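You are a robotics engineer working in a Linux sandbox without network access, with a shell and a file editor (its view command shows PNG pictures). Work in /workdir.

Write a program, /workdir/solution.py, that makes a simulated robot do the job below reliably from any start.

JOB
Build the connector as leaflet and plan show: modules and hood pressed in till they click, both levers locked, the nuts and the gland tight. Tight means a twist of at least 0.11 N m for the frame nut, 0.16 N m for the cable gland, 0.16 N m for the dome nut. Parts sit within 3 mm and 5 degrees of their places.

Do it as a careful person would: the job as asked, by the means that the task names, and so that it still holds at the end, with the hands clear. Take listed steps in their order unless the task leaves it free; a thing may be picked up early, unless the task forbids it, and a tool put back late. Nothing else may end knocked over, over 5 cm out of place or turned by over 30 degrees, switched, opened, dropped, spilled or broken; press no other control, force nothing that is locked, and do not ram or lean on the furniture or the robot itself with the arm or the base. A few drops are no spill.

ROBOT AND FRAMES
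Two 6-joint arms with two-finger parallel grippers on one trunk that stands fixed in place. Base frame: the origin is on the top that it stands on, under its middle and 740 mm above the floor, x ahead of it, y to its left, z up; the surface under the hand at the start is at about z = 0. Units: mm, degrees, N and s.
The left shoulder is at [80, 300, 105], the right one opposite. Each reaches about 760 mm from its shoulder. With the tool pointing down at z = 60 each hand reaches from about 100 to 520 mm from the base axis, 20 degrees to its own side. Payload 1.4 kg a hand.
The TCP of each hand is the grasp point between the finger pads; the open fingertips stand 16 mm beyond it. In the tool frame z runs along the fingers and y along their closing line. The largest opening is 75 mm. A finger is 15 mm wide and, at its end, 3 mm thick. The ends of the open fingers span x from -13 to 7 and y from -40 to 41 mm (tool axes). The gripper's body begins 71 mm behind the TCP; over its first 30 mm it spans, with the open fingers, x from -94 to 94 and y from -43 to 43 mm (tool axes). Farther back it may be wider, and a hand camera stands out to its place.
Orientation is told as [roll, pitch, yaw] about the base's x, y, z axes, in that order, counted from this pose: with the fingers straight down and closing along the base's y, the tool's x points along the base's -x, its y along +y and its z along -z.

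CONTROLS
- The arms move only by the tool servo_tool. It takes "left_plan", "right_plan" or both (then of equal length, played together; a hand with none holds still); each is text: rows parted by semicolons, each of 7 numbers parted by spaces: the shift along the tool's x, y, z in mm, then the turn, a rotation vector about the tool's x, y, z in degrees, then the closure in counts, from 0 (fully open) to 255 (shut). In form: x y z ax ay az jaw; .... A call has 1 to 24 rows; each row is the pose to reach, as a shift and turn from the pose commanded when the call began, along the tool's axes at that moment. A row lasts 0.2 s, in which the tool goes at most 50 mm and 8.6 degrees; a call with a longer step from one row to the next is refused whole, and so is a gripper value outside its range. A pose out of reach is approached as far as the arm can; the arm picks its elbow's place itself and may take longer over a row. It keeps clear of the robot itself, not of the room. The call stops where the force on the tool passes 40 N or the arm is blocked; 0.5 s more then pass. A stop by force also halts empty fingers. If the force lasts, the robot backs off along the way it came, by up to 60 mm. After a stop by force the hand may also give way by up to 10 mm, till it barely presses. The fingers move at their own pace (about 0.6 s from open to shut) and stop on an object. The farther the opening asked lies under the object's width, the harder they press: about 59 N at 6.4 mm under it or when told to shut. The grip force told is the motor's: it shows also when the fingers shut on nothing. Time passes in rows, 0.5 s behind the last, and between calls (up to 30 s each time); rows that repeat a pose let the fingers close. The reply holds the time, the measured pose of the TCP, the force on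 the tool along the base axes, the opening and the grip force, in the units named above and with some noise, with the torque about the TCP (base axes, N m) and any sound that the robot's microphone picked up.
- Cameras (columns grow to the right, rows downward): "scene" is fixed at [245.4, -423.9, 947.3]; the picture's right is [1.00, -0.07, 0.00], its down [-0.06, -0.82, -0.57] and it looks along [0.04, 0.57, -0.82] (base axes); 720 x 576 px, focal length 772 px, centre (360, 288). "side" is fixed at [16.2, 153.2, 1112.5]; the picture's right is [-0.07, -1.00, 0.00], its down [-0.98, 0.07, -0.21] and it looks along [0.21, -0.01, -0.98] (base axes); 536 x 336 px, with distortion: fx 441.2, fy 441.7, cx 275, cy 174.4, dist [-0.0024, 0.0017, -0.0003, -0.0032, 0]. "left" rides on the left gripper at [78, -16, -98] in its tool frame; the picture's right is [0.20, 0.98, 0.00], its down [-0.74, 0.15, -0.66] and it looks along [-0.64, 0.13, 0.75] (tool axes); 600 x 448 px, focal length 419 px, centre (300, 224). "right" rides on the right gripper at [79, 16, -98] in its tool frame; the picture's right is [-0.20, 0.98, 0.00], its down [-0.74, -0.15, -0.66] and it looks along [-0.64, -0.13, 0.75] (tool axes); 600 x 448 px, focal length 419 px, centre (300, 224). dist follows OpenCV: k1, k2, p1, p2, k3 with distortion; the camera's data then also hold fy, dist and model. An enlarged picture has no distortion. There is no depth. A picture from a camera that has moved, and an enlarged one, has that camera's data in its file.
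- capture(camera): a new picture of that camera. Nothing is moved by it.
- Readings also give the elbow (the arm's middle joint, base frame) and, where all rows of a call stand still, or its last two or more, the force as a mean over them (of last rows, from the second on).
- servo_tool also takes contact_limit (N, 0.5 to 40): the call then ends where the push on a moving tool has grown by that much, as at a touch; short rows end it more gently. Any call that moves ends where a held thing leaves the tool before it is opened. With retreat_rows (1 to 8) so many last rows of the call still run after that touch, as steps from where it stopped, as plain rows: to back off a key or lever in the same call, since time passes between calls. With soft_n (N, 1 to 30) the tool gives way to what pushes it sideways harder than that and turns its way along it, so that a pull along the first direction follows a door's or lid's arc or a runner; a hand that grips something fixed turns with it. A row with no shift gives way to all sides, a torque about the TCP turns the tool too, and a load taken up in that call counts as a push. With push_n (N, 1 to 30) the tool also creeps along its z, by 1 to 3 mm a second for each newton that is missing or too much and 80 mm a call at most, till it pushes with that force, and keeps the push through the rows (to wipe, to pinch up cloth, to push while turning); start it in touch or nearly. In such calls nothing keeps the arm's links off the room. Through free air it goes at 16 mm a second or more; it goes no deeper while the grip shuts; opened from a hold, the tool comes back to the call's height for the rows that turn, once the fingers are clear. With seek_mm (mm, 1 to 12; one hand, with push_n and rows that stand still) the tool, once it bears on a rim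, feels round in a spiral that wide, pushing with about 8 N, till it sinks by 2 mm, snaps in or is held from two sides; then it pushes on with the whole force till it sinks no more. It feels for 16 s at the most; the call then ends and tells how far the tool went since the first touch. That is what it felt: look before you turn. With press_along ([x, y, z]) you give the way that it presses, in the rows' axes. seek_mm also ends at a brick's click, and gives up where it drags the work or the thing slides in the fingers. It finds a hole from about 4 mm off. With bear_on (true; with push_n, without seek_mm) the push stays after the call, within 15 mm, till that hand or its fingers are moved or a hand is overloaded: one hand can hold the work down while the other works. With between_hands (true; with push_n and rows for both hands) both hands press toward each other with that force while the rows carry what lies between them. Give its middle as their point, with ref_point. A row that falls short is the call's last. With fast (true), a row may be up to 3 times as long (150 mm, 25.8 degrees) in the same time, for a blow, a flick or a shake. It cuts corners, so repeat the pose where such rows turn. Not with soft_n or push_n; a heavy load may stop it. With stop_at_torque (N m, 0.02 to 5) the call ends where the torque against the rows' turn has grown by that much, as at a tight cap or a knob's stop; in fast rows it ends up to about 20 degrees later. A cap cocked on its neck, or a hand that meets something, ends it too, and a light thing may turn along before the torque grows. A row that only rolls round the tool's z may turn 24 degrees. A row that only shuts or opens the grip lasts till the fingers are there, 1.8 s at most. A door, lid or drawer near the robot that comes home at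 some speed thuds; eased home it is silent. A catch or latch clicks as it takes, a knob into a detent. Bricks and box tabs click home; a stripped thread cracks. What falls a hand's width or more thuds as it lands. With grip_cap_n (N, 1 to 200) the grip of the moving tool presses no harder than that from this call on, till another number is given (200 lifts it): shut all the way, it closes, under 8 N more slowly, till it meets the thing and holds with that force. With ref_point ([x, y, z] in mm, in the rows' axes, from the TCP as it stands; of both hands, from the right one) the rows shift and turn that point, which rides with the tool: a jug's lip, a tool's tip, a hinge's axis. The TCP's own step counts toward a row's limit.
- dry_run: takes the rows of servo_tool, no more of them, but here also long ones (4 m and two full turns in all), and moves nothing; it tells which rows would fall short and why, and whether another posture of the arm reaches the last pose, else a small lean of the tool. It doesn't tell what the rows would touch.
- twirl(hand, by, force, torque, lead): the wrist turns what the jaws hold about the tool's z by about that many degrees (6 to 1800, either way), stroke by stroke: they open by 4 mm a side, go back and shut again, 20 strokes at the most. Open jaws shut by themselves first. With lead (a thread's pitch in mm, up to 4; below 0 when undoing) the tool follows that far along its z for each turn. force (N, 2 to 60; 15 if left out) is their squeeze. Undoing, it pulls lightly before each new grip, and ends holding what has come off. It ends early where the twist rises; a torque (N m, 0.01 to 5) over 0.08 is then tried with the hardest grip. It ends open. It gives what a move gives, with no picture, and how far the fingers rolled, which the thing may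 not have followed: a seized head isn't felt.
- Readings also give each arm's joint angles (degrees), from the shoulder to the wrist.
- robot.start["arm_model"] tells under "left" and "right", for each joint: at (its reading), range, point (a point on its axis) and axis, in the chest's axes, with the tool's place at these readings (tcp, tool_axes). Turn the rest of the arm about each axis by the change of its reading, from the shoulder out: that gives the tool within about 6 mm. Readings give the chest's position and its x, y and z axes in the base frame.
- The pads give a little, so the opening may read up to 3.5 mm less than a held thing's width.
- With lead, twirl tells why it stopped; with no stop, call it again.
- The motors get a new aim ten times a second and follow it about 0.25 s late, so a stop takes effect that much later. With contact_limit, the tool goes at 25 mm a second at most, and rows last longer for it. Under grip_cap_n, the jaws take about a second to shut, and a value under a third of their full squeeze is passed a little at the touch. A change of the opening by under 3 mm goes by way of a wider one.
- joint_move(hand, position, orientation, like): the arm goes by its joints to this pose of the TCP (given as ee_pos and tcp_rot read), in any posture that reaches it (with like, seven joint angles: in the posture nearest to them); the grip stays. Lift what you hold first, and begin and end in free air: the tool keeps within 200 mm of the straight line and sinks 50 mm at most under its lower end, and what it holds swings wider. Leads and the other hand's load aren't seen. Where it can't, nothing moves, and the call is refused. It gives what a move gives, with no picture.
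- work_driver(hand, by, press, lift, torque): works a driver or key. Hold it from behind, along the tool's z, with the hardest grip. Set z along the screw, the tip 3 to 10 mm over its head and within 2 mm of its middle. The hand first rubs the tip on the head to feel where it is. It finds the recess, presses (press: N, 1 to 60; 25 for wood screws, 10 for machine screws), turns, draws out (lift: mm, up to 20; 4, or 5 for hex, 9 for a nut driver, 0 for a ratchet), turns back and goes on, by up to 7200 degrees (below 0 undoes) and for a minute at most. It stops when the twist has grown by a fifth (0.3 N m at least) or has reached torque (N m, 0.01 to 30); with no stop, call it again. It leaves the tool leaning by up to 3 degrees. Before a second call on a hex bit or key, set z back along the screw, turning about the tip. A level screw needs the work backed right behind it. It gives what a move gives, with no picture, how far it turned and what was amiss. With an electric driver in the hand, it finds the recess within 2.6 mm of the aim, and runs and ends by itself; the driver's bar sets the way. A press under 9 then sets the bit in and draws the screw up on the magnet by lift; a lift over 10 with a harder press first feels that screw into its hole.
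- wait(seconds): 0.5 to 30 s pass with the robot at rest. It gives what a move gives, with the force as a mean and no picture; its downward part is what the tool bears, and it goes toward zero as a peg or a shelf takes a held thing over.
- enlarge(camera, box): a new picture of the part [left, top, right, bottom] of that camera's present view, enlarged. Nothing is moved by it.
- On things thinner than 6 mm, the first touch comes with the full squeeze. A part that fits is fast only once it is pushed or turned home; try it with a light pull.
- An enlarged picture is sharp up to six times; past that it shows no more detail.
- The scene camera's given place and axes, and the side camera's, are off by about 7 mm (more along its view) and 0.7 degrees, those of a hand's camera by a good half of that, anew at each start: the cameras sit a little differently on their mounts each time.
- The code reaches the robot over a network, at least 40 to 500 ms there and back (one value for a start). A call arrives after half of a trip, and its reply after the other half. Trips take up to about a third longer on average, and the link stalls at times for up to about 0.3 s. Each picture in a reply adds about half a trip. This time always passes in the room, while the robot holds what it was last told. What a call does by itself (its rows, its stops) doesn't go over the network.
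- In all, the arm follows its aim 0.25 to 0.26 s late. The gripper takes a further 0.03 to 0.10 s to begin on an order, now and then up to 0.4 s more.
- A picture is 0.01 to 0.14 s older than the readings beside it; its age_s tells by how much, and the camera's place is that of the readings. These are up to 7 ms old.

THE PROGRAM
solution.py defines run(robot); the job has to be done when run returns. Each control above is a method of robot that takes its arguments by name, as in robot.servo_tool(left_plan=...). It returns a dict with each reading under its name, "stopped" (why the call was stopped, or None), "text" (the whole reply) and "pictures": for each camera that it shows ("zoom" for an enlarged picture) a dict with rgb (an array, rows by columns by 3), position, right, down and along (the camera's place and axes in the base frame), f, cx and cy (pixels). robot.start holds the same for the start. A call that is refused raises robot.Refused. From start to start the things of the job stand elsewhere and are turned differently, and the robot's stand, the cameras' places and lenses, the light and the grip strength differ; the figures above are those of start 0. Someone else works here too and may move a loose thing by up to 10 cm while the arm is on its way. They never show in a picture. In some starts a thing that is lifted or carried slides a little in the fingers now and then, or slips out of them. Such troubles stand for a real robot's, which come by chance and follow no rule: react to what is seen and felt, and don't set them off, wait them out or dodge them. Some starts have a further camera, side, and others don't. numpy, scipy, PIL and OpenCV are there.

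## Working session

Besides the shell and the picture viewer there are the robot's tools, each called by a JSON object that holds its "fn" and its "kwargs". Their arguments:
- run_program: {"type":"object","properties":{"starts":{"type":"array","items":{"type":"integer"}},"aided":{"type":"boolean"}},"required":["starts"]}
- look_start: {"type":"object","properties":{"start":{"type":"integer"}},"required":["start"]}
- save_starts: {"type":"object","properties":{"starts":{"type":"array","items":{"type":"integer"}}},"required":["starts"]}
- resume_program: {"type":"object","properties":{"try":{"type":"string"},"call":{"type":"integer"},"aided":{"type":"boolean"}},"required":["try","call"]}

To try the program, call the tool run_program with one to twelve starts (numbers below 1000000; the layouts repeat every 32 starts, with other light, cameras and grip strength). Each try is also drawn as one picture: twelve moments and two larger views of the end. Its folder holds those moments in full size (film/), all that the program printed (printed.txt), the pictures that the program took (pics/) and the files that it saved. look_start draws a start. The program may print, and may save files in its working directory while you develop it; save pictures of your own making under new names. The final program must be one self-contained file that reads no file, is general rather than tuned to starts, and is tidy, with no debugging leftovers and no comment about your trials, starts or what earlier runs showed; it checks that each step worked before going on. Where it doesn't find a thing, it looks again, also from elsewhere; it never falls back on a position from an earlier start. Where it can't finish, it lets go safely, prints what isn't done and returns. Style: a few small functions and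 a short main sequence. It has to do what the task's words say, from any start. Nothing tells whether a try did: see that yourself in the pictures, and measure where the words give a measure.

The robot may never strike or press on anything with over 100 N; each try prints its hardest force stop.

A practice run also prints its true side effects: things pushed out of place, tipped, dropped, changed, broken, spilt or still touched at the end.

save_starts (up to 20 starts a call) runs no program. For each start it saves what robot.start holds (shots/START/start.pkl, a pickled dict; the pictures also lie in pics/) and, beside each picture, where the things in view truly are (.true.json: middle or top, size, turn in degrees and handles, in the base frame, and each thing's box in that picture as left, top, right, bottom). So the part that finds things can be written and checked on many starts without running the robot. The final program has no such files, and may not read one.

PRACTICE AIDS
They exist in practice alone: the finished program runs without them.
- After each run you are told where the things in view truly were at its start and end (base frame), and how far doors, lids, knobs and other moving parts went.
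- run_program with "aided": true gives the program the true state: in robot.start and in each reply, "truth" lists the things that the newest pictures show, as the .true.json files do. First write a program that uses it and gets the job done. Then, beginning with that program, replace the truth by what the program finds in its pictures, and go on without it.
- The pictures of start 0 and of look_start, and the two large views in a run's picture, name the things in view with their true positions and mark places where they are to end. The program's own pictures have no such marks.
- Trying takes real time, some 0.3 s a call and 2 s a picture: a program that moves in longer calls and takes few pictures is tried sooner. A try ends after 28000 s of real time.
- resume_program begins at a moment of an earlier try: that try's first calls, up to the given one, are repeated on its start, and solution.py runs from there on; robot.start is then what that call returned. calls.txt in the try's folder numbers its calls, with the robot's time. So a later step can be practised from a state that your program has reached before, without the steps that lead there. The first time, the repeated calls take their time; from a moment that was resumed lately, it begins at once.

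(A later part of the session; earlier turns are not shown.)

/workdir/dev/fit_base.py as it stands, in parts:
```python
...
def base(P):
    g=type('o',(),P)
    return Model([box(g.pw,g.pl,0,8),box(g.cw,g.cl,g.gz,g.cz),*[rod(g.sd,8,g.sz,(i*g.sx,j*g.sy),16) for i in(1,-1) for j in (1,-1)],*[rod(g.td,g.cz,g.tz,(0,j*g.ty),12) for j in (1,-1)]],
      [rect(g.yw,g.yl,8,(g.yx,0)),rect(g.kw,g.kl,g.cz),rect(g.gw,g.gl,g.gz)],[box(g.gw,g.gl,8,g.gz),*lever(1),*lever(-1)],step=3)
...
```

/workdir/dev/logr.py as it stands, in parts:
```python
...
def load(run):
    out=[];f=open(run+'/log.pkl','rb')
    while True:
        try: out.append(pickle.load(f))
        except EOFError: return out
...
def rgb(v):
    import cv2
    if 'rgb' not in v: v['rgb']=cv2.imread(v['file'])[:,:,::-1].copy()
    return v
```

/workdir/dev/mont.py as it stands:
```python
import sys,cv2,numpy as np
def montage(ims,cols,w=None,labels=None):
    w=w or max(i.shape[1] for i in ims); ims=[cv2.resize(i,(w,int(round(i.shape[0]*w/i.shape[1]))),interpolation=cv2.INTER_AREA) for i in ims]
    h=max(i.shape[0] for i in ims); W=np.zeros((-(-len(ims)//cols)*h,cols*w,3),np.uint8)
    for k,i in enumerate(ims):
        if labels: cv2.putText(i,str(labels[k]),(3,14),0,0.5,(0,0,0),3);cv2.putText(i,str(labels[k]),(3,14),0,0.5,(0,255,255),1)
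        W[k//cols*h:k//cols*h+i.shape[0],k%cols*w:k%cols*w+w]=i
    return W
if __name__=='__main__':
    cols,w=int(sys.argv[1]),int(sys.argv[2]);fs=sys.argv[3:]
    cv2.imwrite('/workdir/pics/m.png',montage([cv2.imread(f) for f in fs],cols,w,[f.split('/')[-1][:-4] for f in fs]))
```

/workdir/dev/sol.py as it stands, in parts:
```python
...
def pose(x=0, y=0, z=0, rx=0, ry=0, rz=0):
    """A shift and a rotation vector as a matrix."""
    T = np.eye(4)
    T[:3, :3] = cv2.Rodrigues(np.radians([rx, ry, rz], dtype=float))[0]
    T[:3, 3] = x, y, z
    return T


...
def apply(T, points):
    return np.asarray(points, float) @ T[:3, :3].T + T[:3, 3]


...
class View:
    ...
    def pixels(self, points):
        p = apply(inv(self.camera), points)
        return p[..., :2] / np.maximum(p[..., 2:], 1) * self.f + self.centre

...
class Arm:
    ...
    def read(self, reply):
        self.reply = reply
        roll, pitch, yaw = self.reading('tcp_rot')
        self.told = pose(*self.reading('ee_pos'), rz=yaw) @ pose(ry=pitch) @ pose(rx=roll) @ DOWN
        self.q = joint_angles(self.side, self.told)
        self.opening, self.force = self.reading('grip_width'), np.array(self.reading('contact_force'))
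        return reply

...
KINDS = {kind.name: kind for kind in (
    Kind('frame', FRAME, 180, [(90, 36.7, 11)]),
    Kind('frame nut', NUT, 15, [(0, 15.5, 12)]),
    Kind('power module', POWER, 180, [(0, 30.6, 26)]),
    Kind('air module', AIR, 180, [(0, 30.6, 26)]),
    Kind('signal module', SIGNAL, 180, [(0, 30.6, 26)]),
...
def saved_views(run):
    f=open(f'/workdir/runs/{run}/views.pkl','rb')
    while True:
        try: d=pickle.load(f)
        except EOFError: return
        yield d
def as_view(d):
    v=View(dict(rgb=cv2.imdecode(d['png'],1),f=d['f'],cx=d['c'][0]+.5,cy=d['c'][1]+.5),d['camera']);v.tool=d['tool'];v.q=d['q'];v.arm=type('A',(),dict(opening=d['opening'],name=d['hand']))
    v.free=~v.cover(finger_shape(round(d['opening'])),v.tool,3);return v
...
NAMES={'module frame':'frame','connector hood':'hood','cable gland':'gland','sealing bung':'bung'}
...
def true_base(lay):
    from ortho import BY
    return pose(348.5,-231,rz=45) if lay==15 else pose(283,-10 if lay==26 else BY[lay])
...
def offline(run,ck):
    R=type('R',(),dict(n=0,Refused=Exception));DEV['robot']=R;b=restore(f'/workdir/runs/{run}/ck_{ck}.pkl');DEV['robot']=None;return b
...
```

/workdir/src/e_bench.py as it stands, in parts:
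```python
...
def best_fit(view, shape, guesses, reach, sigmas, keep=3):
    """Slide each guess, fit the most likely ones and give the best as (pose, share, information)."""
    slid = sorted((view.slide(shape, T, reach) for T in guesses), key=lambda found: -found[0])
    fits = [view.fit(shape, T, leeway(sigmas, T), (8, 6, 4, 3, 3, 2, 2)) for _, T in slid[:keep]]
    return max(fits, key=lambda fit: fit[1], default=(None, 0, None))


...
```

{"fn": "run_program", "kwargs": {"starts": [0,3,4,6,11,14,15,20,22,31]}}

```text
start 0: the program ran to its end; ended at 271 s after 127 calls; force stops 0; side effects: none; picture: runs/035_start0/film.png
truly, at the start (base frame, mm): module frame middle [271.0, 336.0, 11.0], turned -34.0 degrees; sealing bung middle [361.0, -91.0, 20.0], turned 99.0 degrees; frame nut middle [398.0, 579.0, 13.0], turned 142.0 degrees; frame nut middle [213.0, 476.0, 13.0], turned 178.0 degrees; power module middle [146.0, 21.0, 18.0], turned 179.0 degrees; air module middle [290.0, 4.0, 22.0], turned 175.0 degrees; signal module middle [388.0, 23.0, 18.0], turned 109.0 degrees; signal module middle [409.0, -208.0, 18.0], turned -29.0 degrees; air module middle [414.0, -101.0, 18.0], turned -96.0 degrees; power module middle [356.0, 88.0, 16.0], turned -6.0 degrees; connector hood middle [410.0, 281.0, 33.0], turned -93.0 degrees; cable gland middle [391.0, 83.0, 16.0], turned -78.0 degrees; dome nut middle [184.0, -231.0, 11.0], turned -156.0 degrees; left locking lever middle [283.0, 229.0, 41.0], turned to 35.0 degrees (shut 0.0, open 35.0); leaflet middle [593.0, 297.0, 133.0], turned -89.0 degrees; module holder middle [263.0, -115.0, 9.0], turned -90.0 degrees
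truly, at the end (base frame, mm): module frame middle [271.0, 336.0, 11.0], turned -34.0 degrees; sealing bung middle [361.0, -91.0, 20.0], turned 99.0 degrees; frame nut middle [398.0, 579.0, 13.0], turned 142.0 degrees; frame nut middle [213.0, 476.0, 13.0], turned 178.0 degrees; power module middle [146.0, 21.0, 18.0], turned 179.0 degrees; air module middle [290.0, 4.0, 22.0], turned 175.0 degrees; signal module middle [388.0, 23.0, 18.0], turned 109.0 degrees; signal module middle [409.0, -208.0, 18.0], turned -29.0 degrees; air module middle [414.0, -101.0, 18.0], turned -96.0 degrees; power module middle [356.0, 88.0, 16.0], turned -6.0 degrees; connector hood middle [410.0, 281.0, 33.0], turned -93.0 degrees; cable gland middle [391.0, 83.0, 16.0], turned -78.0 degrees; dome nut middle [184.0, -231.0, 11.0], turned -156.0 degrees; left locking lever middle [283.0, 229.0, 41.0], turned to 35.0 degrees (shut 0.0, open 35.0)
truly, parts that move: left locking lever turns from 0 (shut) to 35 (open) degrees: 35 at the start, 35 to 35 on the way, 35 at the end; right locking lever turns from 0 (shut) to 35 (open) degrees: 35 at the start, 35 to 35 on the way, 35 at the end
16 270.4 127 72.695566932

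start 3: the program ran to its end; ended at 343 s after 133 calls; force stops 0; side effects: none; picture: runs/035_start3/film.png
truly, at the start (base frame, mm): module frame middle [174.0, 24.0, 11.0], turned 100.0 degrees; sealing bung middle [467.0, -391.0, 20.0], turned -37.0 degrees; frame nut middle [412.0, -118.0, 13.0], turned 45.0 degrees; frame nut middle [245.0, 287.0, 13.0], turned 8.0 degrees; power module middle [487.0, -452.0, 18.0], turned -59.0 degrees; air module middle [173.0, -163.0, 18.0], turned -5.0 degrees; signal module middle [156.0, -417.0, 18.0], turned 32.0 degrees; signal module middle [331.0, -197.0, 26.0], turned 130.0 degrees; air module middle [190.0, -314.0, 18.0], turned 86.0 degrees; power module middle [200.0, -175.0, 7.0], turned -27.0 degrees; connector hood middle [317.0, 30.0, 33.0], turned -17.0 degrees; cable gland middle [342.0, -516.0, 16.0], turned 10.0 degrees; dome nut middle [392.0, -223.0, 11.0], turned 173.0 degrees; right locking lever middle [283.0, -299.0, 41.0], turned to 35.0 degrees (shut 0.0, open 35.0); left locking lever middle [283.0, -121.0, 41.0], turned to 35.0 degrees (shut 0.0, open 35.0); module holder middle [263.0, -465.0, 9.0], turned -90.0 degrees
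truly, at the end (base frame, mm): module frame middle [174.0, 24.0, 11.0], turned 100.0 degrees; sealing bung middle [467.0, -391.0, 20.0], turned -37.0 degrees; frame nut middle [412.0, -118.0, 13.0], turned 45.0 degrees; frame nut middle [245.0, 287.0, 13.0], turned 8.0 degrees; power module middle [487.0, -452.0, 18.0], turned -59.0 degrees; air module middle [173.0, -163.0, 18.0], turned -5.0 degrees; signal module middle [156.0, -417.0, 18.0], turned 32.0 degrees; signal module middle [331.0, -197.0, 26.0], turned 130.0 degrees; air module middle [190.0, -314.0, 18.0], turned 86.0 degrees; power module middle [200.0, -175.0, 7.0], turned -27.0 degrees; connector hood middle [317.0, 30.0, 33.0], turned -17.0 degrees; cable gland middle [342.0, -516.0, 16.0], turned 10.0 degrees; dome nut middle [392.0, -223.0, 11.0], turned 173.0 degrees; leaflet middle [595.0, -27.0, 133.0], turned -85.0 degrees
truly, parts that move: right locking lever turns from 0 (shut) to 35 (open) degrees: 35 at the start, 35 to 35 on the way, 35 at the end; left locking lever turns from 0 (shut) to 35 (open) degrees: 35 at the start, 35 to 35 on the way, 35 at the end
16 342.8 133 93.85499545

start 4: the program ran to its end; ended at 295 s after 126 calls; force stops 0; side effects: none; picture: runs/035_start4/film.png
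truly, at the start (base frame, mm): module frame middle [311.0, 621.0, 11.0], turned 79.0 degrees; sealing bung middle [188.0, 280.0, 20.0], turned -67.0 degrees; frame nut middle [274.0, 326.0, 13.0], turned 127.0 degrees; frame nut middle [376.0, 276.0, 13.0], turned -35.0 degrees; power module middle [417.0, -214.0, 18.0], turned 110.0 degrees; air module middle [379.0, 156.0, 18.0], turned -139.0 degrees; signal module middle [402.0, 85.0, 18.0], turned -64.0 degrees; signal module middle [360.0, 83.0, 7.0], turned 2.0 degrees; air module middle [440.0, 199.0, 18.0], turned 159.0 degrees; power module middle [482.0, 9.0, 18.0], turned 147.0 degrees; connector hood middle [313.0, 409.0, 33.0], turned 168.0 degrees; cable gland middle [464.0, 97.0, 16.0], turned 139.0 degrees; dome nut middle [152.0, -7.0, 11.0], turned 146.0 degrees; left locking lever middle [283.0, 279.0, 41.0], turned to 35.0 degrees (shut 0.0, open 35.0); leaflet middle [595.0, 381.0, 133.0], turned -94.0 degrees; right locking lever middle [283.0, 101.0, 41.0], turned to 35.0 degrees (shut 0.0, open 35.0)
truly, at the end (base frame, mm): module frame middle [311.0, 621.0, 11.0], turned 79.0 degrees; sealing bung middle [188.0, 280.0, 20.0], turned -67.0 degrees; frame nut middle [274.0, 326.0, 13.0], turned 127.0 degrees; frame nut middle [376.0, 276.0, 13.0], turned -35.0 degrees; power module middle [417.0, -214.0, 18.0], turned 110.0 degrees; air module middle [379.0, 156.0, 18.0], turned -139.0 degrees; signal module middle [402.0, 85.0, 18.0], turned -64.0 degrees; signal module middle [360.0, 83.0, 7.0], turned 2.0 degrees; air module middle [440.0, 199.0, 18.0], turned 159.0 degrees; power module middle [482.0, 9.0, 18.0], turned 147.0 degrees; connector hood middle [313.0, 409.0, 33.0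], turned 168.0 degrees; cable gland middle [464.0, 97.0, 16.0], turned 139.0 degrees; dome nut middle [152.0, -7.0, 11.0], turned 146.0 degrees; leaflet middle [595.0, 381.0, 133.0], turned -94.0 degrees; left locking lever middle [283.0, 279.0, 41.0], turned to 35.0 degrees (shut 0.0, open 35.0)
truly, parts that move: left locking lever turns from 0 (shut) to 35 (open) degrees: 35 at the start, 35 to 35 on the way, 35 at the end; right locking lever turns from 0 (shut) to 35 (open) degrees: 35 at the start, 35 to 35 on the way, 35 at the end
16 294.2 126 84.613784262

start 6: the program ran to its end; ended at 322 s after 126 calls; force stops 0; side effects: none; picture: runs/035_start6/film.png
truly, at the start (base frame, mm): module frame middle [233.0, 300.0, 11.0], turned 71.0 degrees; sealing bung middle [385.0, -2.0, 20.0], turned -143.0 degrees; frame nut middle [246.0, 476.0, 13.0], turned 48.0 degrees; frame nut middle [324.0, 487.0, 13.0], turned 9.0 degrees; power module middle [185.0, 78.0, 18.0], turned 3.0 degrees; air module middle [434.0, -170.0, 18.0], turned 10.0 degrees; signal module middle [365.0, 23.0, 7.0], turned 110.0 degrees; signal module middle [98.0, -123.0, 18.0], turned -111.0 degrees; air module middle [119.0, -37.0, 18.0], turned 108.0 degrees; power module middle [420.0, -356.0, 18.0], turned -155.0 degrees; connector hood middle [369.0, 292.0, 33.0], turned -79.0 degrees; cable gland middle [282.0, -369.0, 16.0], turned -5.0 degrees; dome nut middle [344.0, -95.0, 11.0], turned 31.0 degrees; leaflet middle [559.0, 233.0, 133.0], turned -92.0 degrees; left locking lever middle [283.0, 179.0, 41.0], turned to 35.0 degrees (shut 0.0, open 35.0); module plan middle [553.0, -209.0, 89.0], turned -95.0 degrees
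truly, at the end (base frame, mm): module frame middle [233.0, 300.0, 11.0], turned 71.0 degrees; sealing bung middle [385.0, -2.0, 20.0], turned -143.0 degrees; frame nut middle [246.0, 476.0, 13.0], turned 48.0 degrees; frame nut middle [324.0, 487.0, 13.0], turned 9.0 degrees; power module middle [185.0, 78.0, 18.0], turned 3.0 degrees; air module middle [434.0, -170.0, 18.0], turned 10.0 degrees; signal module middle [365.0, 23.0, 7.0], turned 110.0 degrees; signal module middle [98.0, -123.0, 18.0], turned -111.0 degrees; air module middle [119.0, -37.0, 18.0], turned 108.0 degrees; power module middle [420.0, -356.0, 18.0], turned -155.0 degrees; connector hood middle [369.0, 292.0, 33.0], turned -79.0 degrees; cable gland middle [282.0, -369.0, 16.0], turned -5.0 degrees; dome nut middle [344.0, -95.0, 11.0], turned 31.0 degrees; leaflet middle [559.0, 233.0, 133.0], turned -92.0 degrees; left locking lever middle [283.0, 179.0, 41.0], turned to 35.0 degrees (shut 0.0, open 35.0); right locking lever middle [283.0, 1.0, 41.0], turned to 35.0 degrees (shut 0.0, open 35.0)
truly, parts that move: left locking lever turns from 0 (shut) to 35 (open) degrees: 35 at the start, 35 to 35 on the way, 35 at the end; right locking lever turns from 0 (shut) to 35 (open) degrees: 35 at the start, 35 to 35 on the way, 35 at the end
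16 321.7 126 96.854483498

start 11: the program ran to its end; ended at 294 s after 128 calls; force stops 0; side effects: none; picture: runs/035_start11/film.png
truly, at the start (base frame, mm): module frame middle [199.0, 206.0, 11.0], turned 144.0 degrees; sealing bung middle [200.0, -312.0, 20.0], turned 84.0 degrees; frame nut middle [400.0, 163.0, 13.0], turned -43.0 degrees; frame nut middle [277.0, 103.0, 13.0], turned 45.0 degrees; power module middle [317.0, -274.0, 18.0], turned -177.0 degrees; air module middle [327.0, -445.0, 18.0], turned 30.0 degrees; signal module middle [422.0, -378.0, 18.0], turned 169.0 degrees; signal module middle [422.0, -525.0, 18.0], turned 67.0 degrees; air module middle [200.0, -105.0, 18.0], turned -139.0 degrees; power module middle [362.0, -147.0, 7.0], turned 135.0 degrees; connector hood middle [384.0, 28.0, 33.0], turned -73.0 degrees; cable gland middle [137.0, -35.0, 16.0], turned -126.0 degrees; dome nut middle [379.0, -269.0, 11.0], turned 105.0 degrees; right locking lever middle [283.0, -199.0, 41.0], turned to 35.0 degrees (shut 0.0, open 35.0); module holder middle [263.0, -365.0, 9.0], turned -90.0 degrees; module plan middle [576.0, -398.0, 89.0], turned -80.0 degrees
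truly, at the end (base frame, mm): module frame middle [199.0, 206.0, 11.0], turned 144.0 degrees; sealing bung middle [200.0, -312.0, 20.0], turned 84.0 degrees; frame nut middle [400.0, 163.0, 13.0], turned -43.0 degrees; frame nut middle [277.0, 103.0, 13.0], turned 45.0 degrees; power module middle [317.0, -274.0, 18.0], turned -177.0 degrees; air module middle [327.0, -445.0, 18.0], turned 30.0 degrees; signal module middle [422.0, -378.0, 18.0], turned 169.0 degrees; signal module middle [422.0, -525.0, 18.0], turned 67.0 degrees; air module middle [200.0, -105.0, 18.0], turned -139.0 degrees; power module middle [362.0, -147.0, 7.0], turned 135.0 degrees; connector hood middle [384.0, 28.0, 33.0], turned -73.0 degrees; cable gland middle [137.0, -35.0, 16.0], turned -126.0 degrees; dome nut middle [379.0, -269.0, 11.0], turned 105.0 degrees; right locking lever middle [283.0, -199.0, 41.0], turned to 35.0 degrees (shut 0.0, open 35.0); left locking lever middle [283.0, -21.0, 41.0], turned to 35.0 degrees (shut 0.0, open 35.0); module holder middle [263.0, -365.0, 9.0], turned -90.0 degrees
truly, parts that move: right locking lever turns from 0 (shut) to 35 (open) degrees: 35 at the start, 35 to 35 on the way, 35 at the end; left locking lever turns from 0 (shut) to 35 (open) degrees: 35 at the start, 35 to 35 on the way, 35 at the end
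16 293.8 128 83.944266672

start 14: the program ran to its end; ended at 287 s after 132 calls; force stops 0; side effects: none; picture: runs/035_start14/film.png
truly, at the start (base frame, mm): module frame middle [120.0, 149.0, 11.0], turned -33.0 degrees; sealing bung middle [261.0, -301.0, 20.0], turned -121.0 degrees; frame nut middle [333.0, 441.0, 13.0], turned 119.0 degrees; frame nut middle [233.0, 465.0, 13.0], turned 8.0 degrees; power module middle [148.0, -125.0, 18.0], turned -155.0 degrees; air module middle [375.0, -66.0, 18.0], turned 157.0 degrees; signal module middle [331.0, 1.0, 27.0], turned 138.0 degrees; signal module middle [391.0, 65.0, 18.0], turned -88.0 degrees; air module middle [115.0, -36.0, 18.0], turned 56.0 degrees; power module middle [382.0, 193.0, 18.0], turned 106.0 degrees; connector hood middle [370.0, 303.0, 33.0], turned 100.0 degrees; cable gland middle [413.0, 19.0, 16.0], turned -118.0 degrees; dome nut middle [422.0, -238.0, 11.0], turned -87.0 degrees; left locking lever middle [283.0, 179.0, 41.0], turned to 35.0 degrees (shut 0.0, open 35.0); leaflet middle [584.0, 236.0, 133.0], turned -87.0 degrees; module plan middle [566.0, -179.0, 89.0], turned -93.0 degrees
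truly, at the end (base frame, mm): module frame middle [120.0, 149.0, 11.0], turned -33.0 degrees; sealing bung middle [261.0, -301.0, 20.0], turned -121.0 degrees; frame nut middle [333.0, 441.0, 13.0], turned 119.0 degrees; frame nut middle [233.0, 465.0, 13.0], turned 8.0 degrees; power module middle [148.0, -125.0, 18.0], turned -155.0 degrees; air module middle [375.0, -66.0, 18.0], turned 157.0 degrees; signal module middle [331.0, 1.0, 27.0], turned 138.0 degrees; signal module middle [391.0, 65.0, 18.0], turned -88.0 degrees; air module middle [115.0, -36.0, 18.0], turned 56.0 degrees; power module middle [382.0, 193.0, 18.0], turned 106.0 degrees; connector hood middle [370.0, 303.0, 33.0], turned 100.0 degrees; cable gland middle [413.0, 19.0, 16.0], turned -118.0 degrees; dome nut middle [422.0, -238.0, 11.0], turned -87.0 degrees; left locking lever middle [283.0, 179.0, 41.0], turned to 35.0 degrees (shut 0.0, open 35.0); right locking lever middle [283.0, 1.0, 41.0], turned to 35.0 degrees (shut 0.0, open 35.0); module holder middle [263.0, -165.0, 9.0], turned -90.0 degrees
truly, parts that move: left locking lever turns from 0 (shut) to 35 (open) degrees: 35 at the start, 35 to 35 on the way, 35 at the end; right locking lever turns from 0 (shut) to 35 (open) degrees: 35 at the start, 35 to 35 on the way, 35 at the end
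16 286.9 132 69.431481304

start 15: the program ran to its end; ended at 269 s after 103 calls; force stops 0; side effects: none; picture: runs/035_start15/film.png
truly, at the start (base frame, mm): module frame middle [110.0, -125.0, 11.0], turned 173.0 degrees; sealing bung middle [594.0, -306.0, 20.0], turned 111.0 degrees; frame nut middle [-2.0, -95.0, 13.0], turned -16.0 degrees; frame nut middle [182.0, 7.0, 13.0], turned -175.0 degrees; power module middle [351.0, -404.0, 18.0], turned -20.0 degrees; air module middle [594.0, -363.0, 18.0], turned -134.0 degrees; signal module middle [704.0, -379.0, 18.0], turned 58.0 degrees; signal module middle [241.0, -236.0, 7.0], turned -75.0 degrees; air module middle [556.0, -329.0, 18.0], turned -114.0 degrees; power module middle [323.0, -356.0, 18.0], turned -125.0 degrees; connector hood middle [344.0, -62.0, 33.0], turned -24.0 degrees; cable gland middle [309.0, -444.0, 16.0], turned -164.0 degrees; dome nut middle [312.0, -538.0, 11.0], turned 11.0 degrees; leaflet middle [484.0, 77.0, 133.0], turned -44.0 degrees; module holder middle [515.0, -426.0, 9.0], turned -45.0 degrees; right locking lever middle [411.0, -294.0, 41.0], turned to 35.0 degrees (shut 0.0, open 35.0)
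truly, at the end (base frame, mm): module frame middle [110.0, -125.0, 11.0], turned 173.0 degrees; sealing bung middle [594.0, -306.0, 20.0], turned 111.0 degrees; frame nut middle [-2.0, -95.0, 13.0], turned -16.0 degrees; frame nut middle [182.0, 7.0, 13.0], turned -175.0 degrees; power module middle [351.0, -404.0, 18.0], turned -20.0 degrees; air module middle [594.0, -363.0, 18.0], turned -134.0 degrees; signal module middle [704.0, -379.0, 18.0], turned 58.0 degrees; signal module middle [241.0, -236.0, 7.0], turned -75.0 degrees; air module middle [556.0, -329.0, 18.0], turned -114.0 degrees; power module middle [323.0, -356.0, 18.0], turned -125.0 degrees; connector hood middle [344.0, -62.0, 33.0], turned -24.0 degrees; cable gland middle [309.0, -444.0, 16.0], turned -164.0 degrees; dome nut middle [312.0, -538.0, 11.0], turned 11.0 degrees; module holder middle [515.0, -426.0, 9.0], turned -45.0 degrees; right locking lever middle [411.0, -294.0, 41.0], turned to 35.0 degrees (shut 0.0, open 35.0); module plan middle [722.0, -208.0, 89.0], turned -41.0 degrees
truly, parts that move: right locking lever turns from 0 (shut) to 35 (open) degrees: 35 at the start, 35 to 35 on the way, 35 at the end; left locking lever turns from 0 (shut) to 35 (open) degrees: 35 at the start, 35 to 35 on the way, 35 at the end
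16 268.3 103 97.732395477

start 20: the program ran to its end; ended at 291 s after 129 calls; force stops 0; side effects: none; picture: runs/035_start20/film.png
truly, at the start (base frame, mm): module frame middle [394.0, 138.0, 11.0], turned 123.0 degrees; sealing bung middle [406.0, -63.0, 20.0], turned 48.0 degrees; frame nut middle [420.0, 282.0, 13.0], turned -6.0 degrees; frame nut middle [220.0, 390.0, 13.0], turned 57.0 degrees; power module middle [362.0, -5.0, 7.0], turned 146.0 degrees; air module middle [310.0, -376.0, 18.0], turned -21.0 degrees; signal module middle [232.0, -360.0, 18.0], turned -10.0 degrees; signal module middle [197.0, -227.0, 18.0], turned 22.0 degrees; air module middle [310.0, -325.0, 18.0], turned -147.0 degrees; power module middle [200.0, 65.0, 7.0], turned 142.0 degrees; connector hood middle [292.0, 279.0, 33.0], turned 13.0 degrees; cable gland middle [407.0, -1.0, 16.0], turned -117.0 degrees; dome nut middle [114.0, -37.0, 11.0], turned -81.0 degrees; left locking lever middle [283.0, 179.0, 41.0], turned to 35.0 degrees (shut 0.0, open 35.0); leaflet middle [609.0, 246.0, 133.0], turned -87.0 degrees; module plan middle [552.0, -156.0, 89.0], turned -85.0 degrees
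truly, at the end (base frame, mm): module frame middle [394.0, 138.0, 11.0], turned 123.0 degrees; sealing bung middle [406.0, -63.0, 20.0], turned 48.0 degrees; frame nut middle [420.0, 282.0, 13.0], turned -6.0 degrees; frame nut middle [220.0, 390.0, 13.0], turned 57.0 degrees; power module middle [362.0, -5.0, 7.0], turned 146.0 degrees; air module middle [310.0, -376.0, 18.0], turned -21.0 degrees; signal module middle [232.0, -360.0, 18.0], turned -10.0 degrees; signal module middle [197.0, -227.0, 18.0], turned 22.0 degrees; air module middle [310.0, -325.0, 18.0], turned -147.0 degrees; power module middle [200.0, 65.0, 7.0], turned 142.0 degrees; connector hood middle [292.0, 279.0, 33.0], turned 13.0 degrees; cable gland middle [407.0, -1.0, 16.0], turned -117.0 degrees; dome nut middle [114.0, -37.0, 11.0], turned -81.0 degrees
truly, parts that move: left locking lever turns from 0 (shut) to 35 (open) degrees: 35 at the start, 35 to 35 on the way, 35 at the end; right locking lever turns from 0 (shut) to 35 (open) degrees: 35 at the start, 35 to 35 on the way, 35 at the end
16 290.9 129 77.258729519

start 22: the program ran to its end; ended at 263 s after 132 calls; force stops 0; side effects: none; picture: runs/035_start22/film.png
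truly, at the start (base frame, mm): module frame middle [172.0, 45.0, 11.0], turned 92.0 degrees; sealing bung middle [129.0, -194.0, 20.0], turned -51.0 degrees; frame nut middle [147.0, 198.0, 13.0], turned 126.0 degrees; frame nut middle [198.0, -188.0, 13.0], turned 48.0 degrees; power module middle [369.0, -573.0, 18.0], turned 172.0 degrees; air module middle [439.0, -224.0, 18.0], turned 68.0 degrees; signal module middle [379.0, -219.0, 18.0], turned -42.0 degrees; signal module middle [325.0, -171.0, 26.0], turned -26.0 degrees; air module middle [347.0, -437.0, 18.0], turned 171.0 degrees; power module middle [181.0, -143.0, 18.0], turned 156.0 degrees; connector hood middle [399.0, 41.0, 33.0], turned 60.0 degrees; cable gland middle [402.0, -162.0, 16.0], turned 0.0 degrees; dome nut middle [165.0, -468.0, 11.0], turned -36.0 degrees; right locking lever middle [283.0, -299.0, 41.0], turned to 35.0 degrees (shut 0.0, open 35.0); left locking lever middle [283.0, -121.0, 41.0], turned to 35.0 degrees (shut 0.0, open 35.0); module plan middle [580.0, -446.0, 89.0], turned -75.0 degrees
truly, at the end (base frame, mm): module frame middle [172.0, 45.0, 11.0], turned 92.0 degrees; sealing bung middle [129.0, -194.0, 20.0], turned -51.0 degrees; frame nut middle [147.0, 198.0, 13.0], turned 126.0 degrees; frame nut middle [198.0, -188.0, 13.0], turned 48.0 degrees; power module middle [369.0, -573.0, 18.0], turned 172.0 degrees; air module middle [439.0, -224.0, 18.0], turned 68.0 degrees; signal module middle [379.0, -219.0, 18.0], turned -42.0 degrees; signal module middle [325.0, -171.0, 26.0], turned -26.0 degrees; air module middle [347.0, -437.0, 18.0], turned 171.0 degrees; power module middle [181.0, -143.0, 18.0], turned 156.0 degrees; connector hood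 middle [399.0, 41.0, 33.0], turned 60.0 degrees; cable gland middle [402.0, -162.0, 16.0], turned 0.0 degrees; dome nut middle [165.0, -468.0, 11.0], turned -36.0 degrees; module holder middle [263.0, -465.0, 9.0], turned -90.0 degrees; module plan middle [580.0, -446.0, 89.0], turned -75.0 degrees; right locking lever middle [283.0, -299.0, 41.0], turned to 35.0 degrees (shut 0.0, open 35.0)
truly, parts that move: right locking lever turns from 0 (shut) to 35 (open) degrees: 35 at the start, 35 to 35 on the way, 35 at the end; left locking lever turns from 0 (shut) to 35 (open) degrees: 35 at the start, 35 to 35 on the way, 35 at the end
16 263.2 132 66.384114533

start 31: the program ran to its end; ended at 315 s after 127 calls; force stops 0; side effects: none; picture: runs/035_start31/film.png
truly, at the start (base frame, mm): module frame middle [160.0, 89.0, 11.0], turned 94.0 degrees; sealing bung middle [444.0, -4.0, 20.0], turned 53.0 degrees; frame nut middle [409.0, 456.0, 13.0], turned 154.0 degrees; frame nut middle [423.0, 170.0, 13.0], turned -155.0 degrees; power module middle [335.0, -61.0, 18.0], turned 145.0 degrees; air module middle [256.0, -336.0, 18.0], turned 168.0 degrees; signal module middle [117.0, -145.0, 18.0], turned -42.0 degrees; signal module middle [328.0, 116.0, 26.0], turned -92.0 degrees; air module middle [190.0, -14.0, 7.0], turned 125.0 degrees; power module middle [379.0, 188.0, 18.0], turned 111.0 degrees; connector hood middle [373.0, 291.0, 33.0], turned 175.0 degrees; cable gland middle [385.0, 107.0, 16.0], turned -57.0 degrees; dome nut middle [388.0, -308.0, 11.0], turned -97.0 degrees; left locking lever middle [283.0, 179.0, 41.0], turned to 35.0 degrees (shut 0.0, open 35.0); leaflet middle [587.0, 245.0, 133.0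], turned -91.0 degrees; module holder middle [263.0, -165.0, 9.0], turned -90.0 degrees
truly, at the end (base frame, mm): module frame middle [160.0, 89.0, 11.0], turned 94.0 degrees; sealing bung middle [444.0, -4.0, 20.0], turned 53.0 degrees; frame nut middle [409.0, 456.0, 13.0], turned 154.0 degrees; frame nut middle [423.0, 170.0, 13.0], turned -155.0 degrees; power module middle [335.0, -61.0, 18.0], turned 145.0 degrees; air module middle [256.0, -336.0, 18.0], turned 168.0 degrees; signal module middle [117.0, -145.0, 18.0], turned -42.0 degrees; signal module middle [328.0, 116.0, 26.0], turned -92.0 degrees; air module middle [190.0, -14.0, 7.0], turned 125.0 degrees; power module middle [379.0, 188.0, 18.0], turned 111.0 degrees; connector hood middle [373.0, 291.0, 33.0], turned 175.0 degrees; cable gland middle [385.0, 107.0, 16.0], turned -57.0 degrees; dome nut middle [388.0, -308.0, 11.0], turned -97.0 degrees; right locking lever middle [283.0, 1.0, 41.0], turned to 35.0 degrees (shut 0.0, open 35.0); left locking lever middle [283.0, 179.0, 41.0], turned to 35.0 degrees (shut 0.0, open 35.0); module holder middle [263.0, -165.0, 9.0], turned -90.0 degrees
truly, parts that move: left locking lever turns from 0 (shut) to 35 (open) degrees: 35 at the start, 35 to 35 on the way, 35 at the end; right locking lever turns from 0 (shut) to 35 (open) degrees: 35 at the start, 35 to 35 on the way, 35 at the end
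16 313.1 127 66.085797219
```

```bash
cd /workdir; grep -h "sweep" runs/035_start0/dbg.txt | cut -c1-120; python3 dev/mont.py 6 300 $(ls runs/035_start0/*_sweep.jpg runs/035_start0/*_board.jpg)
```

```text
#67 sweep [0.00 -90.0 10.0] 2496 [88.7 -16.0 114.1 73.4 131.2 -85.5]
#73 sweep [0.00 210.0 10.0] 2068 [2.34 -40.0 115.7 83.8 105.8 -112.8]
#76 sweep [45.0 405.0 10.0] 1676 [-6.09 -13.4 113.6 68.6 131.2 -92.5]
#80 sweep [-180.0 -150.0 10.0] 1359 [92.3 -22.1 107.6 72.7 105.0 -112.0]
#83 sweep [150.0 -75.0 10.0] 1101 [66.0 12.6 90.4 71.1 136.5 -95.1]
#90 sweep [60.0 -450.0 10.0] 897 [-31.8 -22.0 110.0 77.9 64.8 109.0]
#94 sweep [30.0 180.0 10.0] 766 [-34.0 -25.6 110.8 80.6 66.5 107.1]
#96 sweep [-180.0 405.0 10.0] 630 [-93.0 -34.5 113.6 79.5 77.3 88.0]
#98 sweep [-30.0 -135.0 10.0] 455 [14.5 -20.9 124.4 59.1 44.7 100.6]
#106 sweep [135.0 -420.0 10.0] 413 [-21.7 7.52 83.8 84.6 61.8 87.0]
#110 sweep [15.0 480.0 10.0] 258 [-72.3 12.6 76.7 79.8 65.4 97.7]
#113 sweep [-225.0 405.0 10.0] 217 [-120.5 -29.9 112.0 80.7 67.9 110.4]
#116 sweep [-105.0 -540.0 10.0] 199 [62.8 46.1 51.2 42.7 46.8 89.3]
#118 sweep [255.0 -75.0 10.0] 190 [19.5 -3.64 112.1 29.3 74.3 95.2]
#122 sweep [240.0 -390.0 10.0] 186 [29.2 22.9 69.6 84.8 124.6 -67.9]
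#126 sweep [-105.0 435.0 10.0] 170 [-38.1 -6.46 97.3 84.8 119.5 -110.8]
```

View /workdir/pics/m.png

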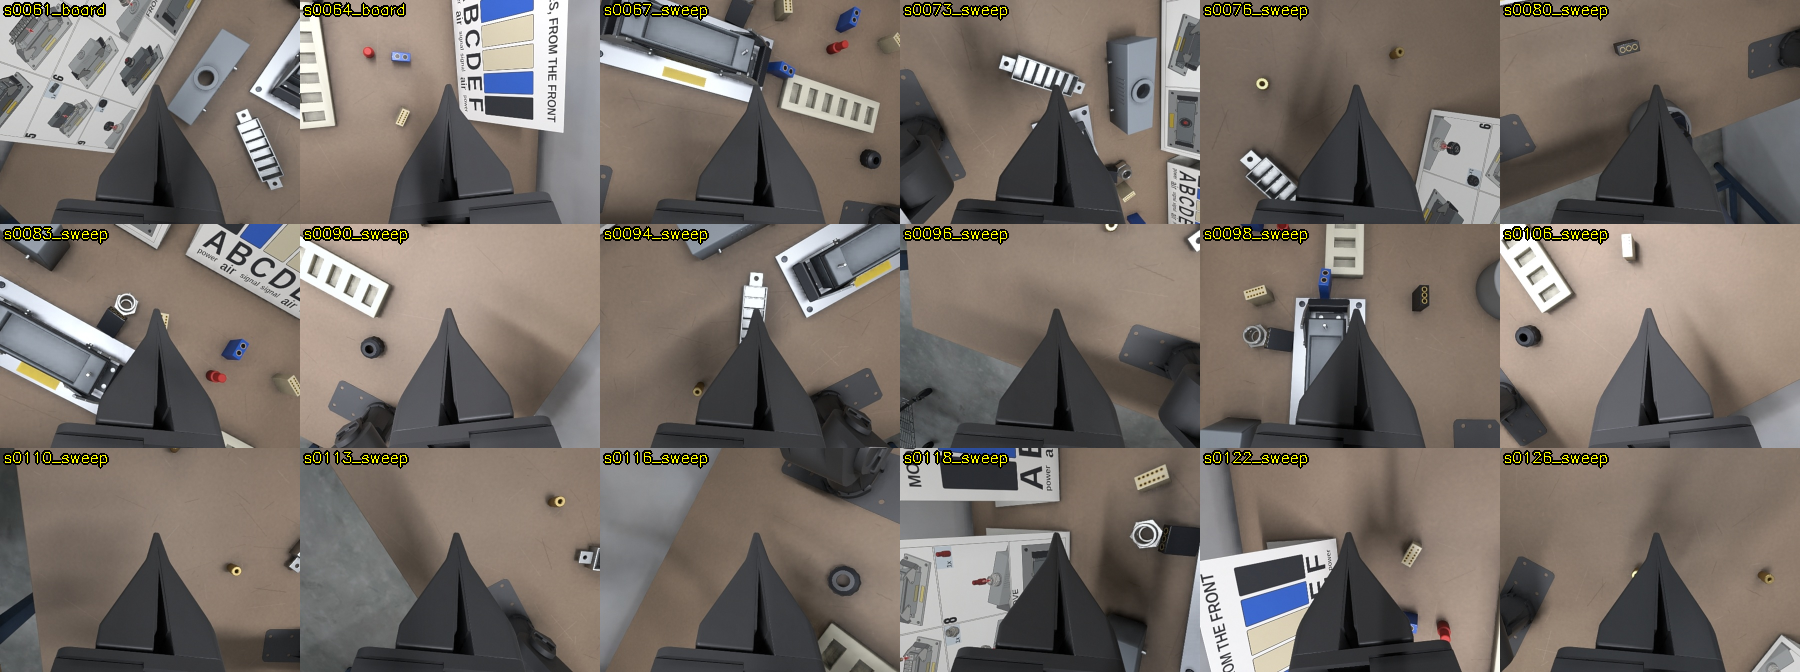

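```bash
cd /workdir && cat > dev/zs.py <<'E'
import sys;sys.path.insert(0,'/workdir/dev')
from sol import *;from mont import montage
TRUTH=pickle.load(open('/workdir/truth_all.pkl','rb'))
STARTS=[0,3,4,6,11,14,15,20,22,31]
def zooms(s):
    for d in saved_views('035_start%d'%s):
        if d['name'].startswith('zoom'): yield d,TRUTH[s][int(d['name'][4:])]
def crop(d,t,s,b,r=32):
    v=as_view(d);c=apply(b.base.pose@inv(true_base(s)),t['centre']);u=v.pixels(c);k=r*v.f/norm(c-v.camera[:3,3])
    return cv2.getRectSubPix(v.rgb[:,:,::-1].copy(),(int(2*k),int(2*k)),tuple(u.tolist()))
if __name__=='__main__':
    ims=[];lab=[]
    for s in STARTS:
        b=offline('035_start%d'%s,'cal')
        for d,t in zooms(s):
            if eval(sys.argv[1]): ims.append(crop(d,t,s,b));lab.append('%d %s %d'%(s,t['name'][:3],t['tilt']))
    cv2.imwrite('/workdir/pics/m.png',montage(ims[:int(sys.argv[4])],int(sys.argv[2]),int(sys.argv[3]),lab))
E
python3 dev/zs.py "t['tilt']>5 or t['foot_top_z'][0]>3" 7 250 28; cp pics/m.png pics/a.png; python3 dev/zs.py "t['tilt']<5 and t['size'][0]<50 and d['n']%2" 14 128 112
```

```text
(no output)
```

View /workdir/pics/a.png

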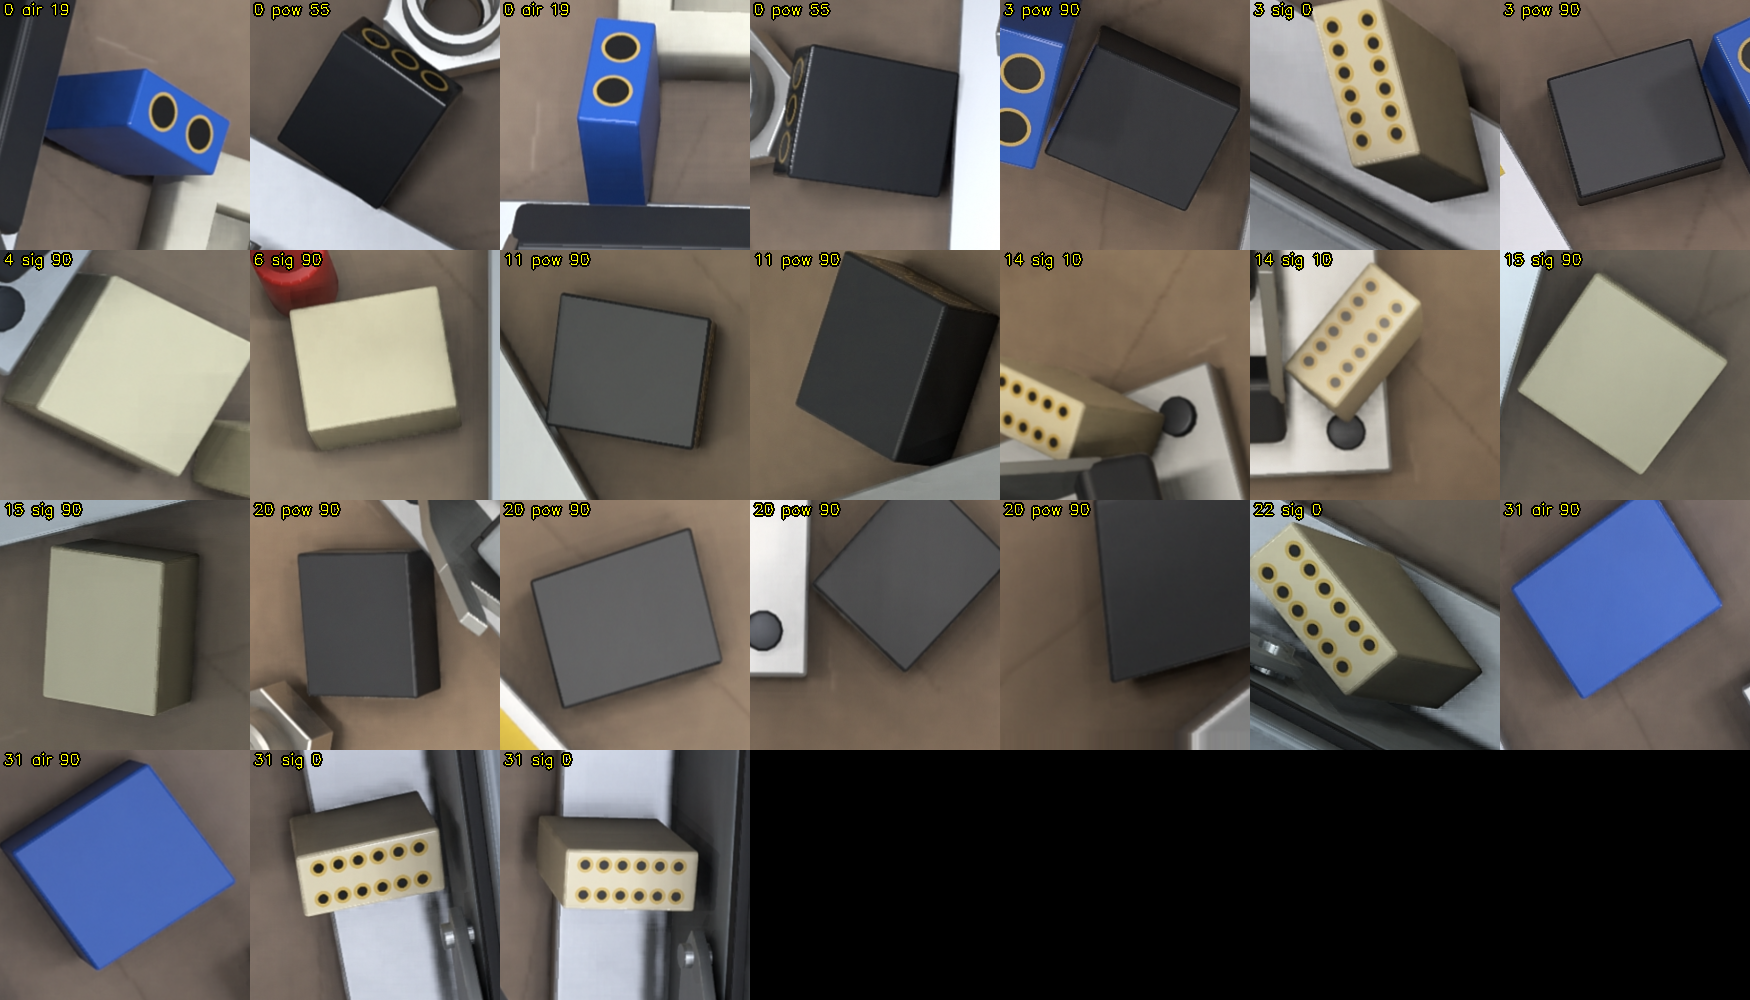

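View /workdir/pics/m.png

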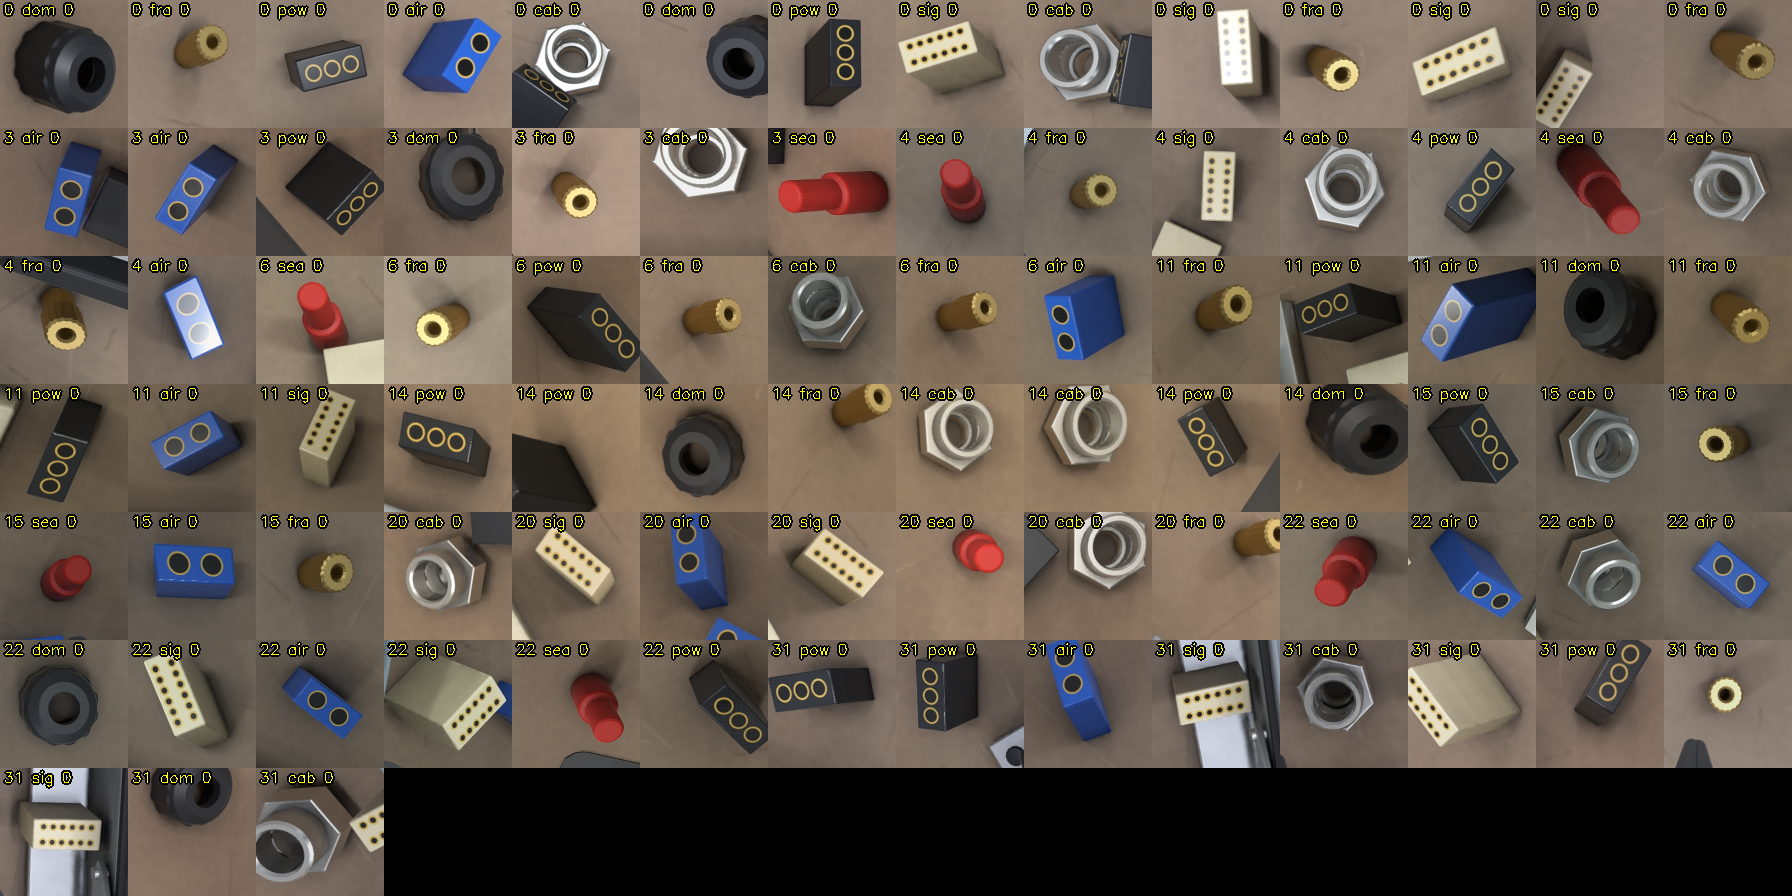

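```bash
cd /workdir && cat > dev/calq.py <<'E'
import sys;sys.path.insert(0,'/workdir/dev')
from zs import *
for s in STARTS:
    b=offline('035_start%d'%s,'cal');L=open(f'runs/035_start{s}/dbg.txt').read().split('\n')
    n={h:[sum(1 for l in L if f'sighting {h} {m}' in l and float(l.split('] ')[1].split()[0])>.45) for m in('base','holder')]+[sum(1 for l in L if f'sighting {h}' in l)] for h in('left','right')}
    print(s,n,[l for l in L if 'adjust' in l][-1][10:200].replace('0 ',' '))
    E={'left':[],'right':[]}
    for d,t in zooms(s):
        k=KINDS[NAMES.get(t['name'],t['name'])]
        if t['tilt']>5 or k.name not in('air module','signal module','power module','frame','hood','gland'): continue
        v=as_view(d);T0=b.base.pose@inv(true_base(s))@pose(*t['centre'][:2],t['foot_top_z'][0],rz=t['yaw']-90*(k.name in('frame','hood')))
        T,sh,_=best_fit(v,k.shape,[T0],25,(5,5,.5,1,1,6))
        if sh>.45: E[d['hand']].append(round(norm((T-T0)[:2,3])))
    print('    ',E)
E
python3 dev/calq.py
```

```text
0 {'left': [8, 0, 8], 'right': [4, 0, 9]}  [1.0 0.81 2.17 1.27 1.4 1.23 2.48 2.1 27. 27.9 22.9 20.3 18.6]
     {'left': [4, 5, 3, 4, 3, 1, 3, 3], 'right': [11, 21]}
3 {'left': [9, 4, 13], 'right': [6, 6, 14]}  [4.58 6.47 8.55 2.43 8.89 5.66 5.35 2.48 4.62 7.24 4.88 8.39 0.92 7.21 3.43 1.47 2.96 1.37 2.21 1.64 1.92 2.27 1.06 1.99 0.98]
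     {'left': [2, 2, 2], 'right': [5, 3, 8, 4, 6, 4, 3, 8, 15]}
4 {'left': [7, 6, 13], 'right': [6, 6, 12]}  [2.74 26.4 1.09 3.27 1.08 1.87 0.62 1.1 3.91 3.22 1.68 1.43 0.74 3.51 1.85 1.2 1.6 1.06 1.74 1.34 0.87 1.14 1.53 1.4 2.56]
     {'left': [2, 2, 2, 2, 5, 1, 4, 3, 3, 2, 2], 'right': [3]}
6 {'left': [10, 6, 16], 'right': [8, 5, 13]}  [1.65 2.41 1.79 0.86 1.25 2.36 1.26 1.4 1.12 1.96 1.31 2.36 2.33 0.63 1.05 0.98 2.67 2.47 1.76 1.1 1.0 0.7 0.46 2.39 1.67 1.82 0.96 2.1 1.55]
     {'left': [1, 2, 3, 7, 5, 1, 3, 2], 'right': [4, 5, 1]}
11 {'left': [7, 5, 13], 'right': [6, 5, 12]}  [2.41 3.7 2.26 1.69 0.83 2.69 1.44 2.15 2.87 1.79 1.39 2.42 0.95 1.31 1.51 1.06 0.5 0.77 1.55 0.68 3.74 0.62 1.04]
     {'left': [2, 1], 'right': [5, 4, 5, 8, 5, 1, 1, 4, 3, 5, 1]}
14 {'left': [9, 0, 10], 'right': [7, 0, 9]}  [3.27 1.83 2.28 1.32 2.27 2.43 2.22 1.52 10.7 16.9 7.8 14.2 10.1 13.8 15.4 9.81]
     {'left': [1, 1, 0, 0], 'right': [12, 26, 17, 9, 7, 7, 6]}
15 {'left': [0, 0, 0], 'right': [9, 7, 16]}  [2.11 1.41 0.97 1.34 0.64 1.8 1.43 1.23 0.72 2.24 0.25 1.42 1.34 0.75 0.77 2.91]
     {'left': [], 'right': [3, 4, 1, 2, 1, 4, 1, 1, 1, 2, 1]}
20 {'left': [9, 0, 10], 'right': [5, 0, 9]}  [1.35 2.44 2.01 1.84 1.32 1.23 1.64 2.63 1.39 8.65 18.8 11.8 17.7 17.1 16.9 16.6]
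     {'left': [1, 4, 1, 1, 4, 6, 6, 3, 5, 3, 8], 'right': [15]}
22 {'left': [8, 0, 9], 'right': [8, 0, 8]}  [1.9 2.86 2.16 1.21 8.73 1.71 1.65 2.25 13.2 13.5 15.1 13.6 11.6 12.9 13.9 13.8]
     {'left': [11, 17, 12], 'right': [3, 2, 3, 1, 0, 2, 1, 1, 2, 5, 3, 2, 2]}
31 {'left': [8, 0, 10], 'right': [3, 0, 9]}  [4.48 4.96 6.26 3.12 3.71 5.25 2.98 5.79 17.5 36.4 21.5]
     {'left': [4, 6, 9, 8, 5, 7, 6, 6, 7, 5, 5, 8], 'right': []}
```

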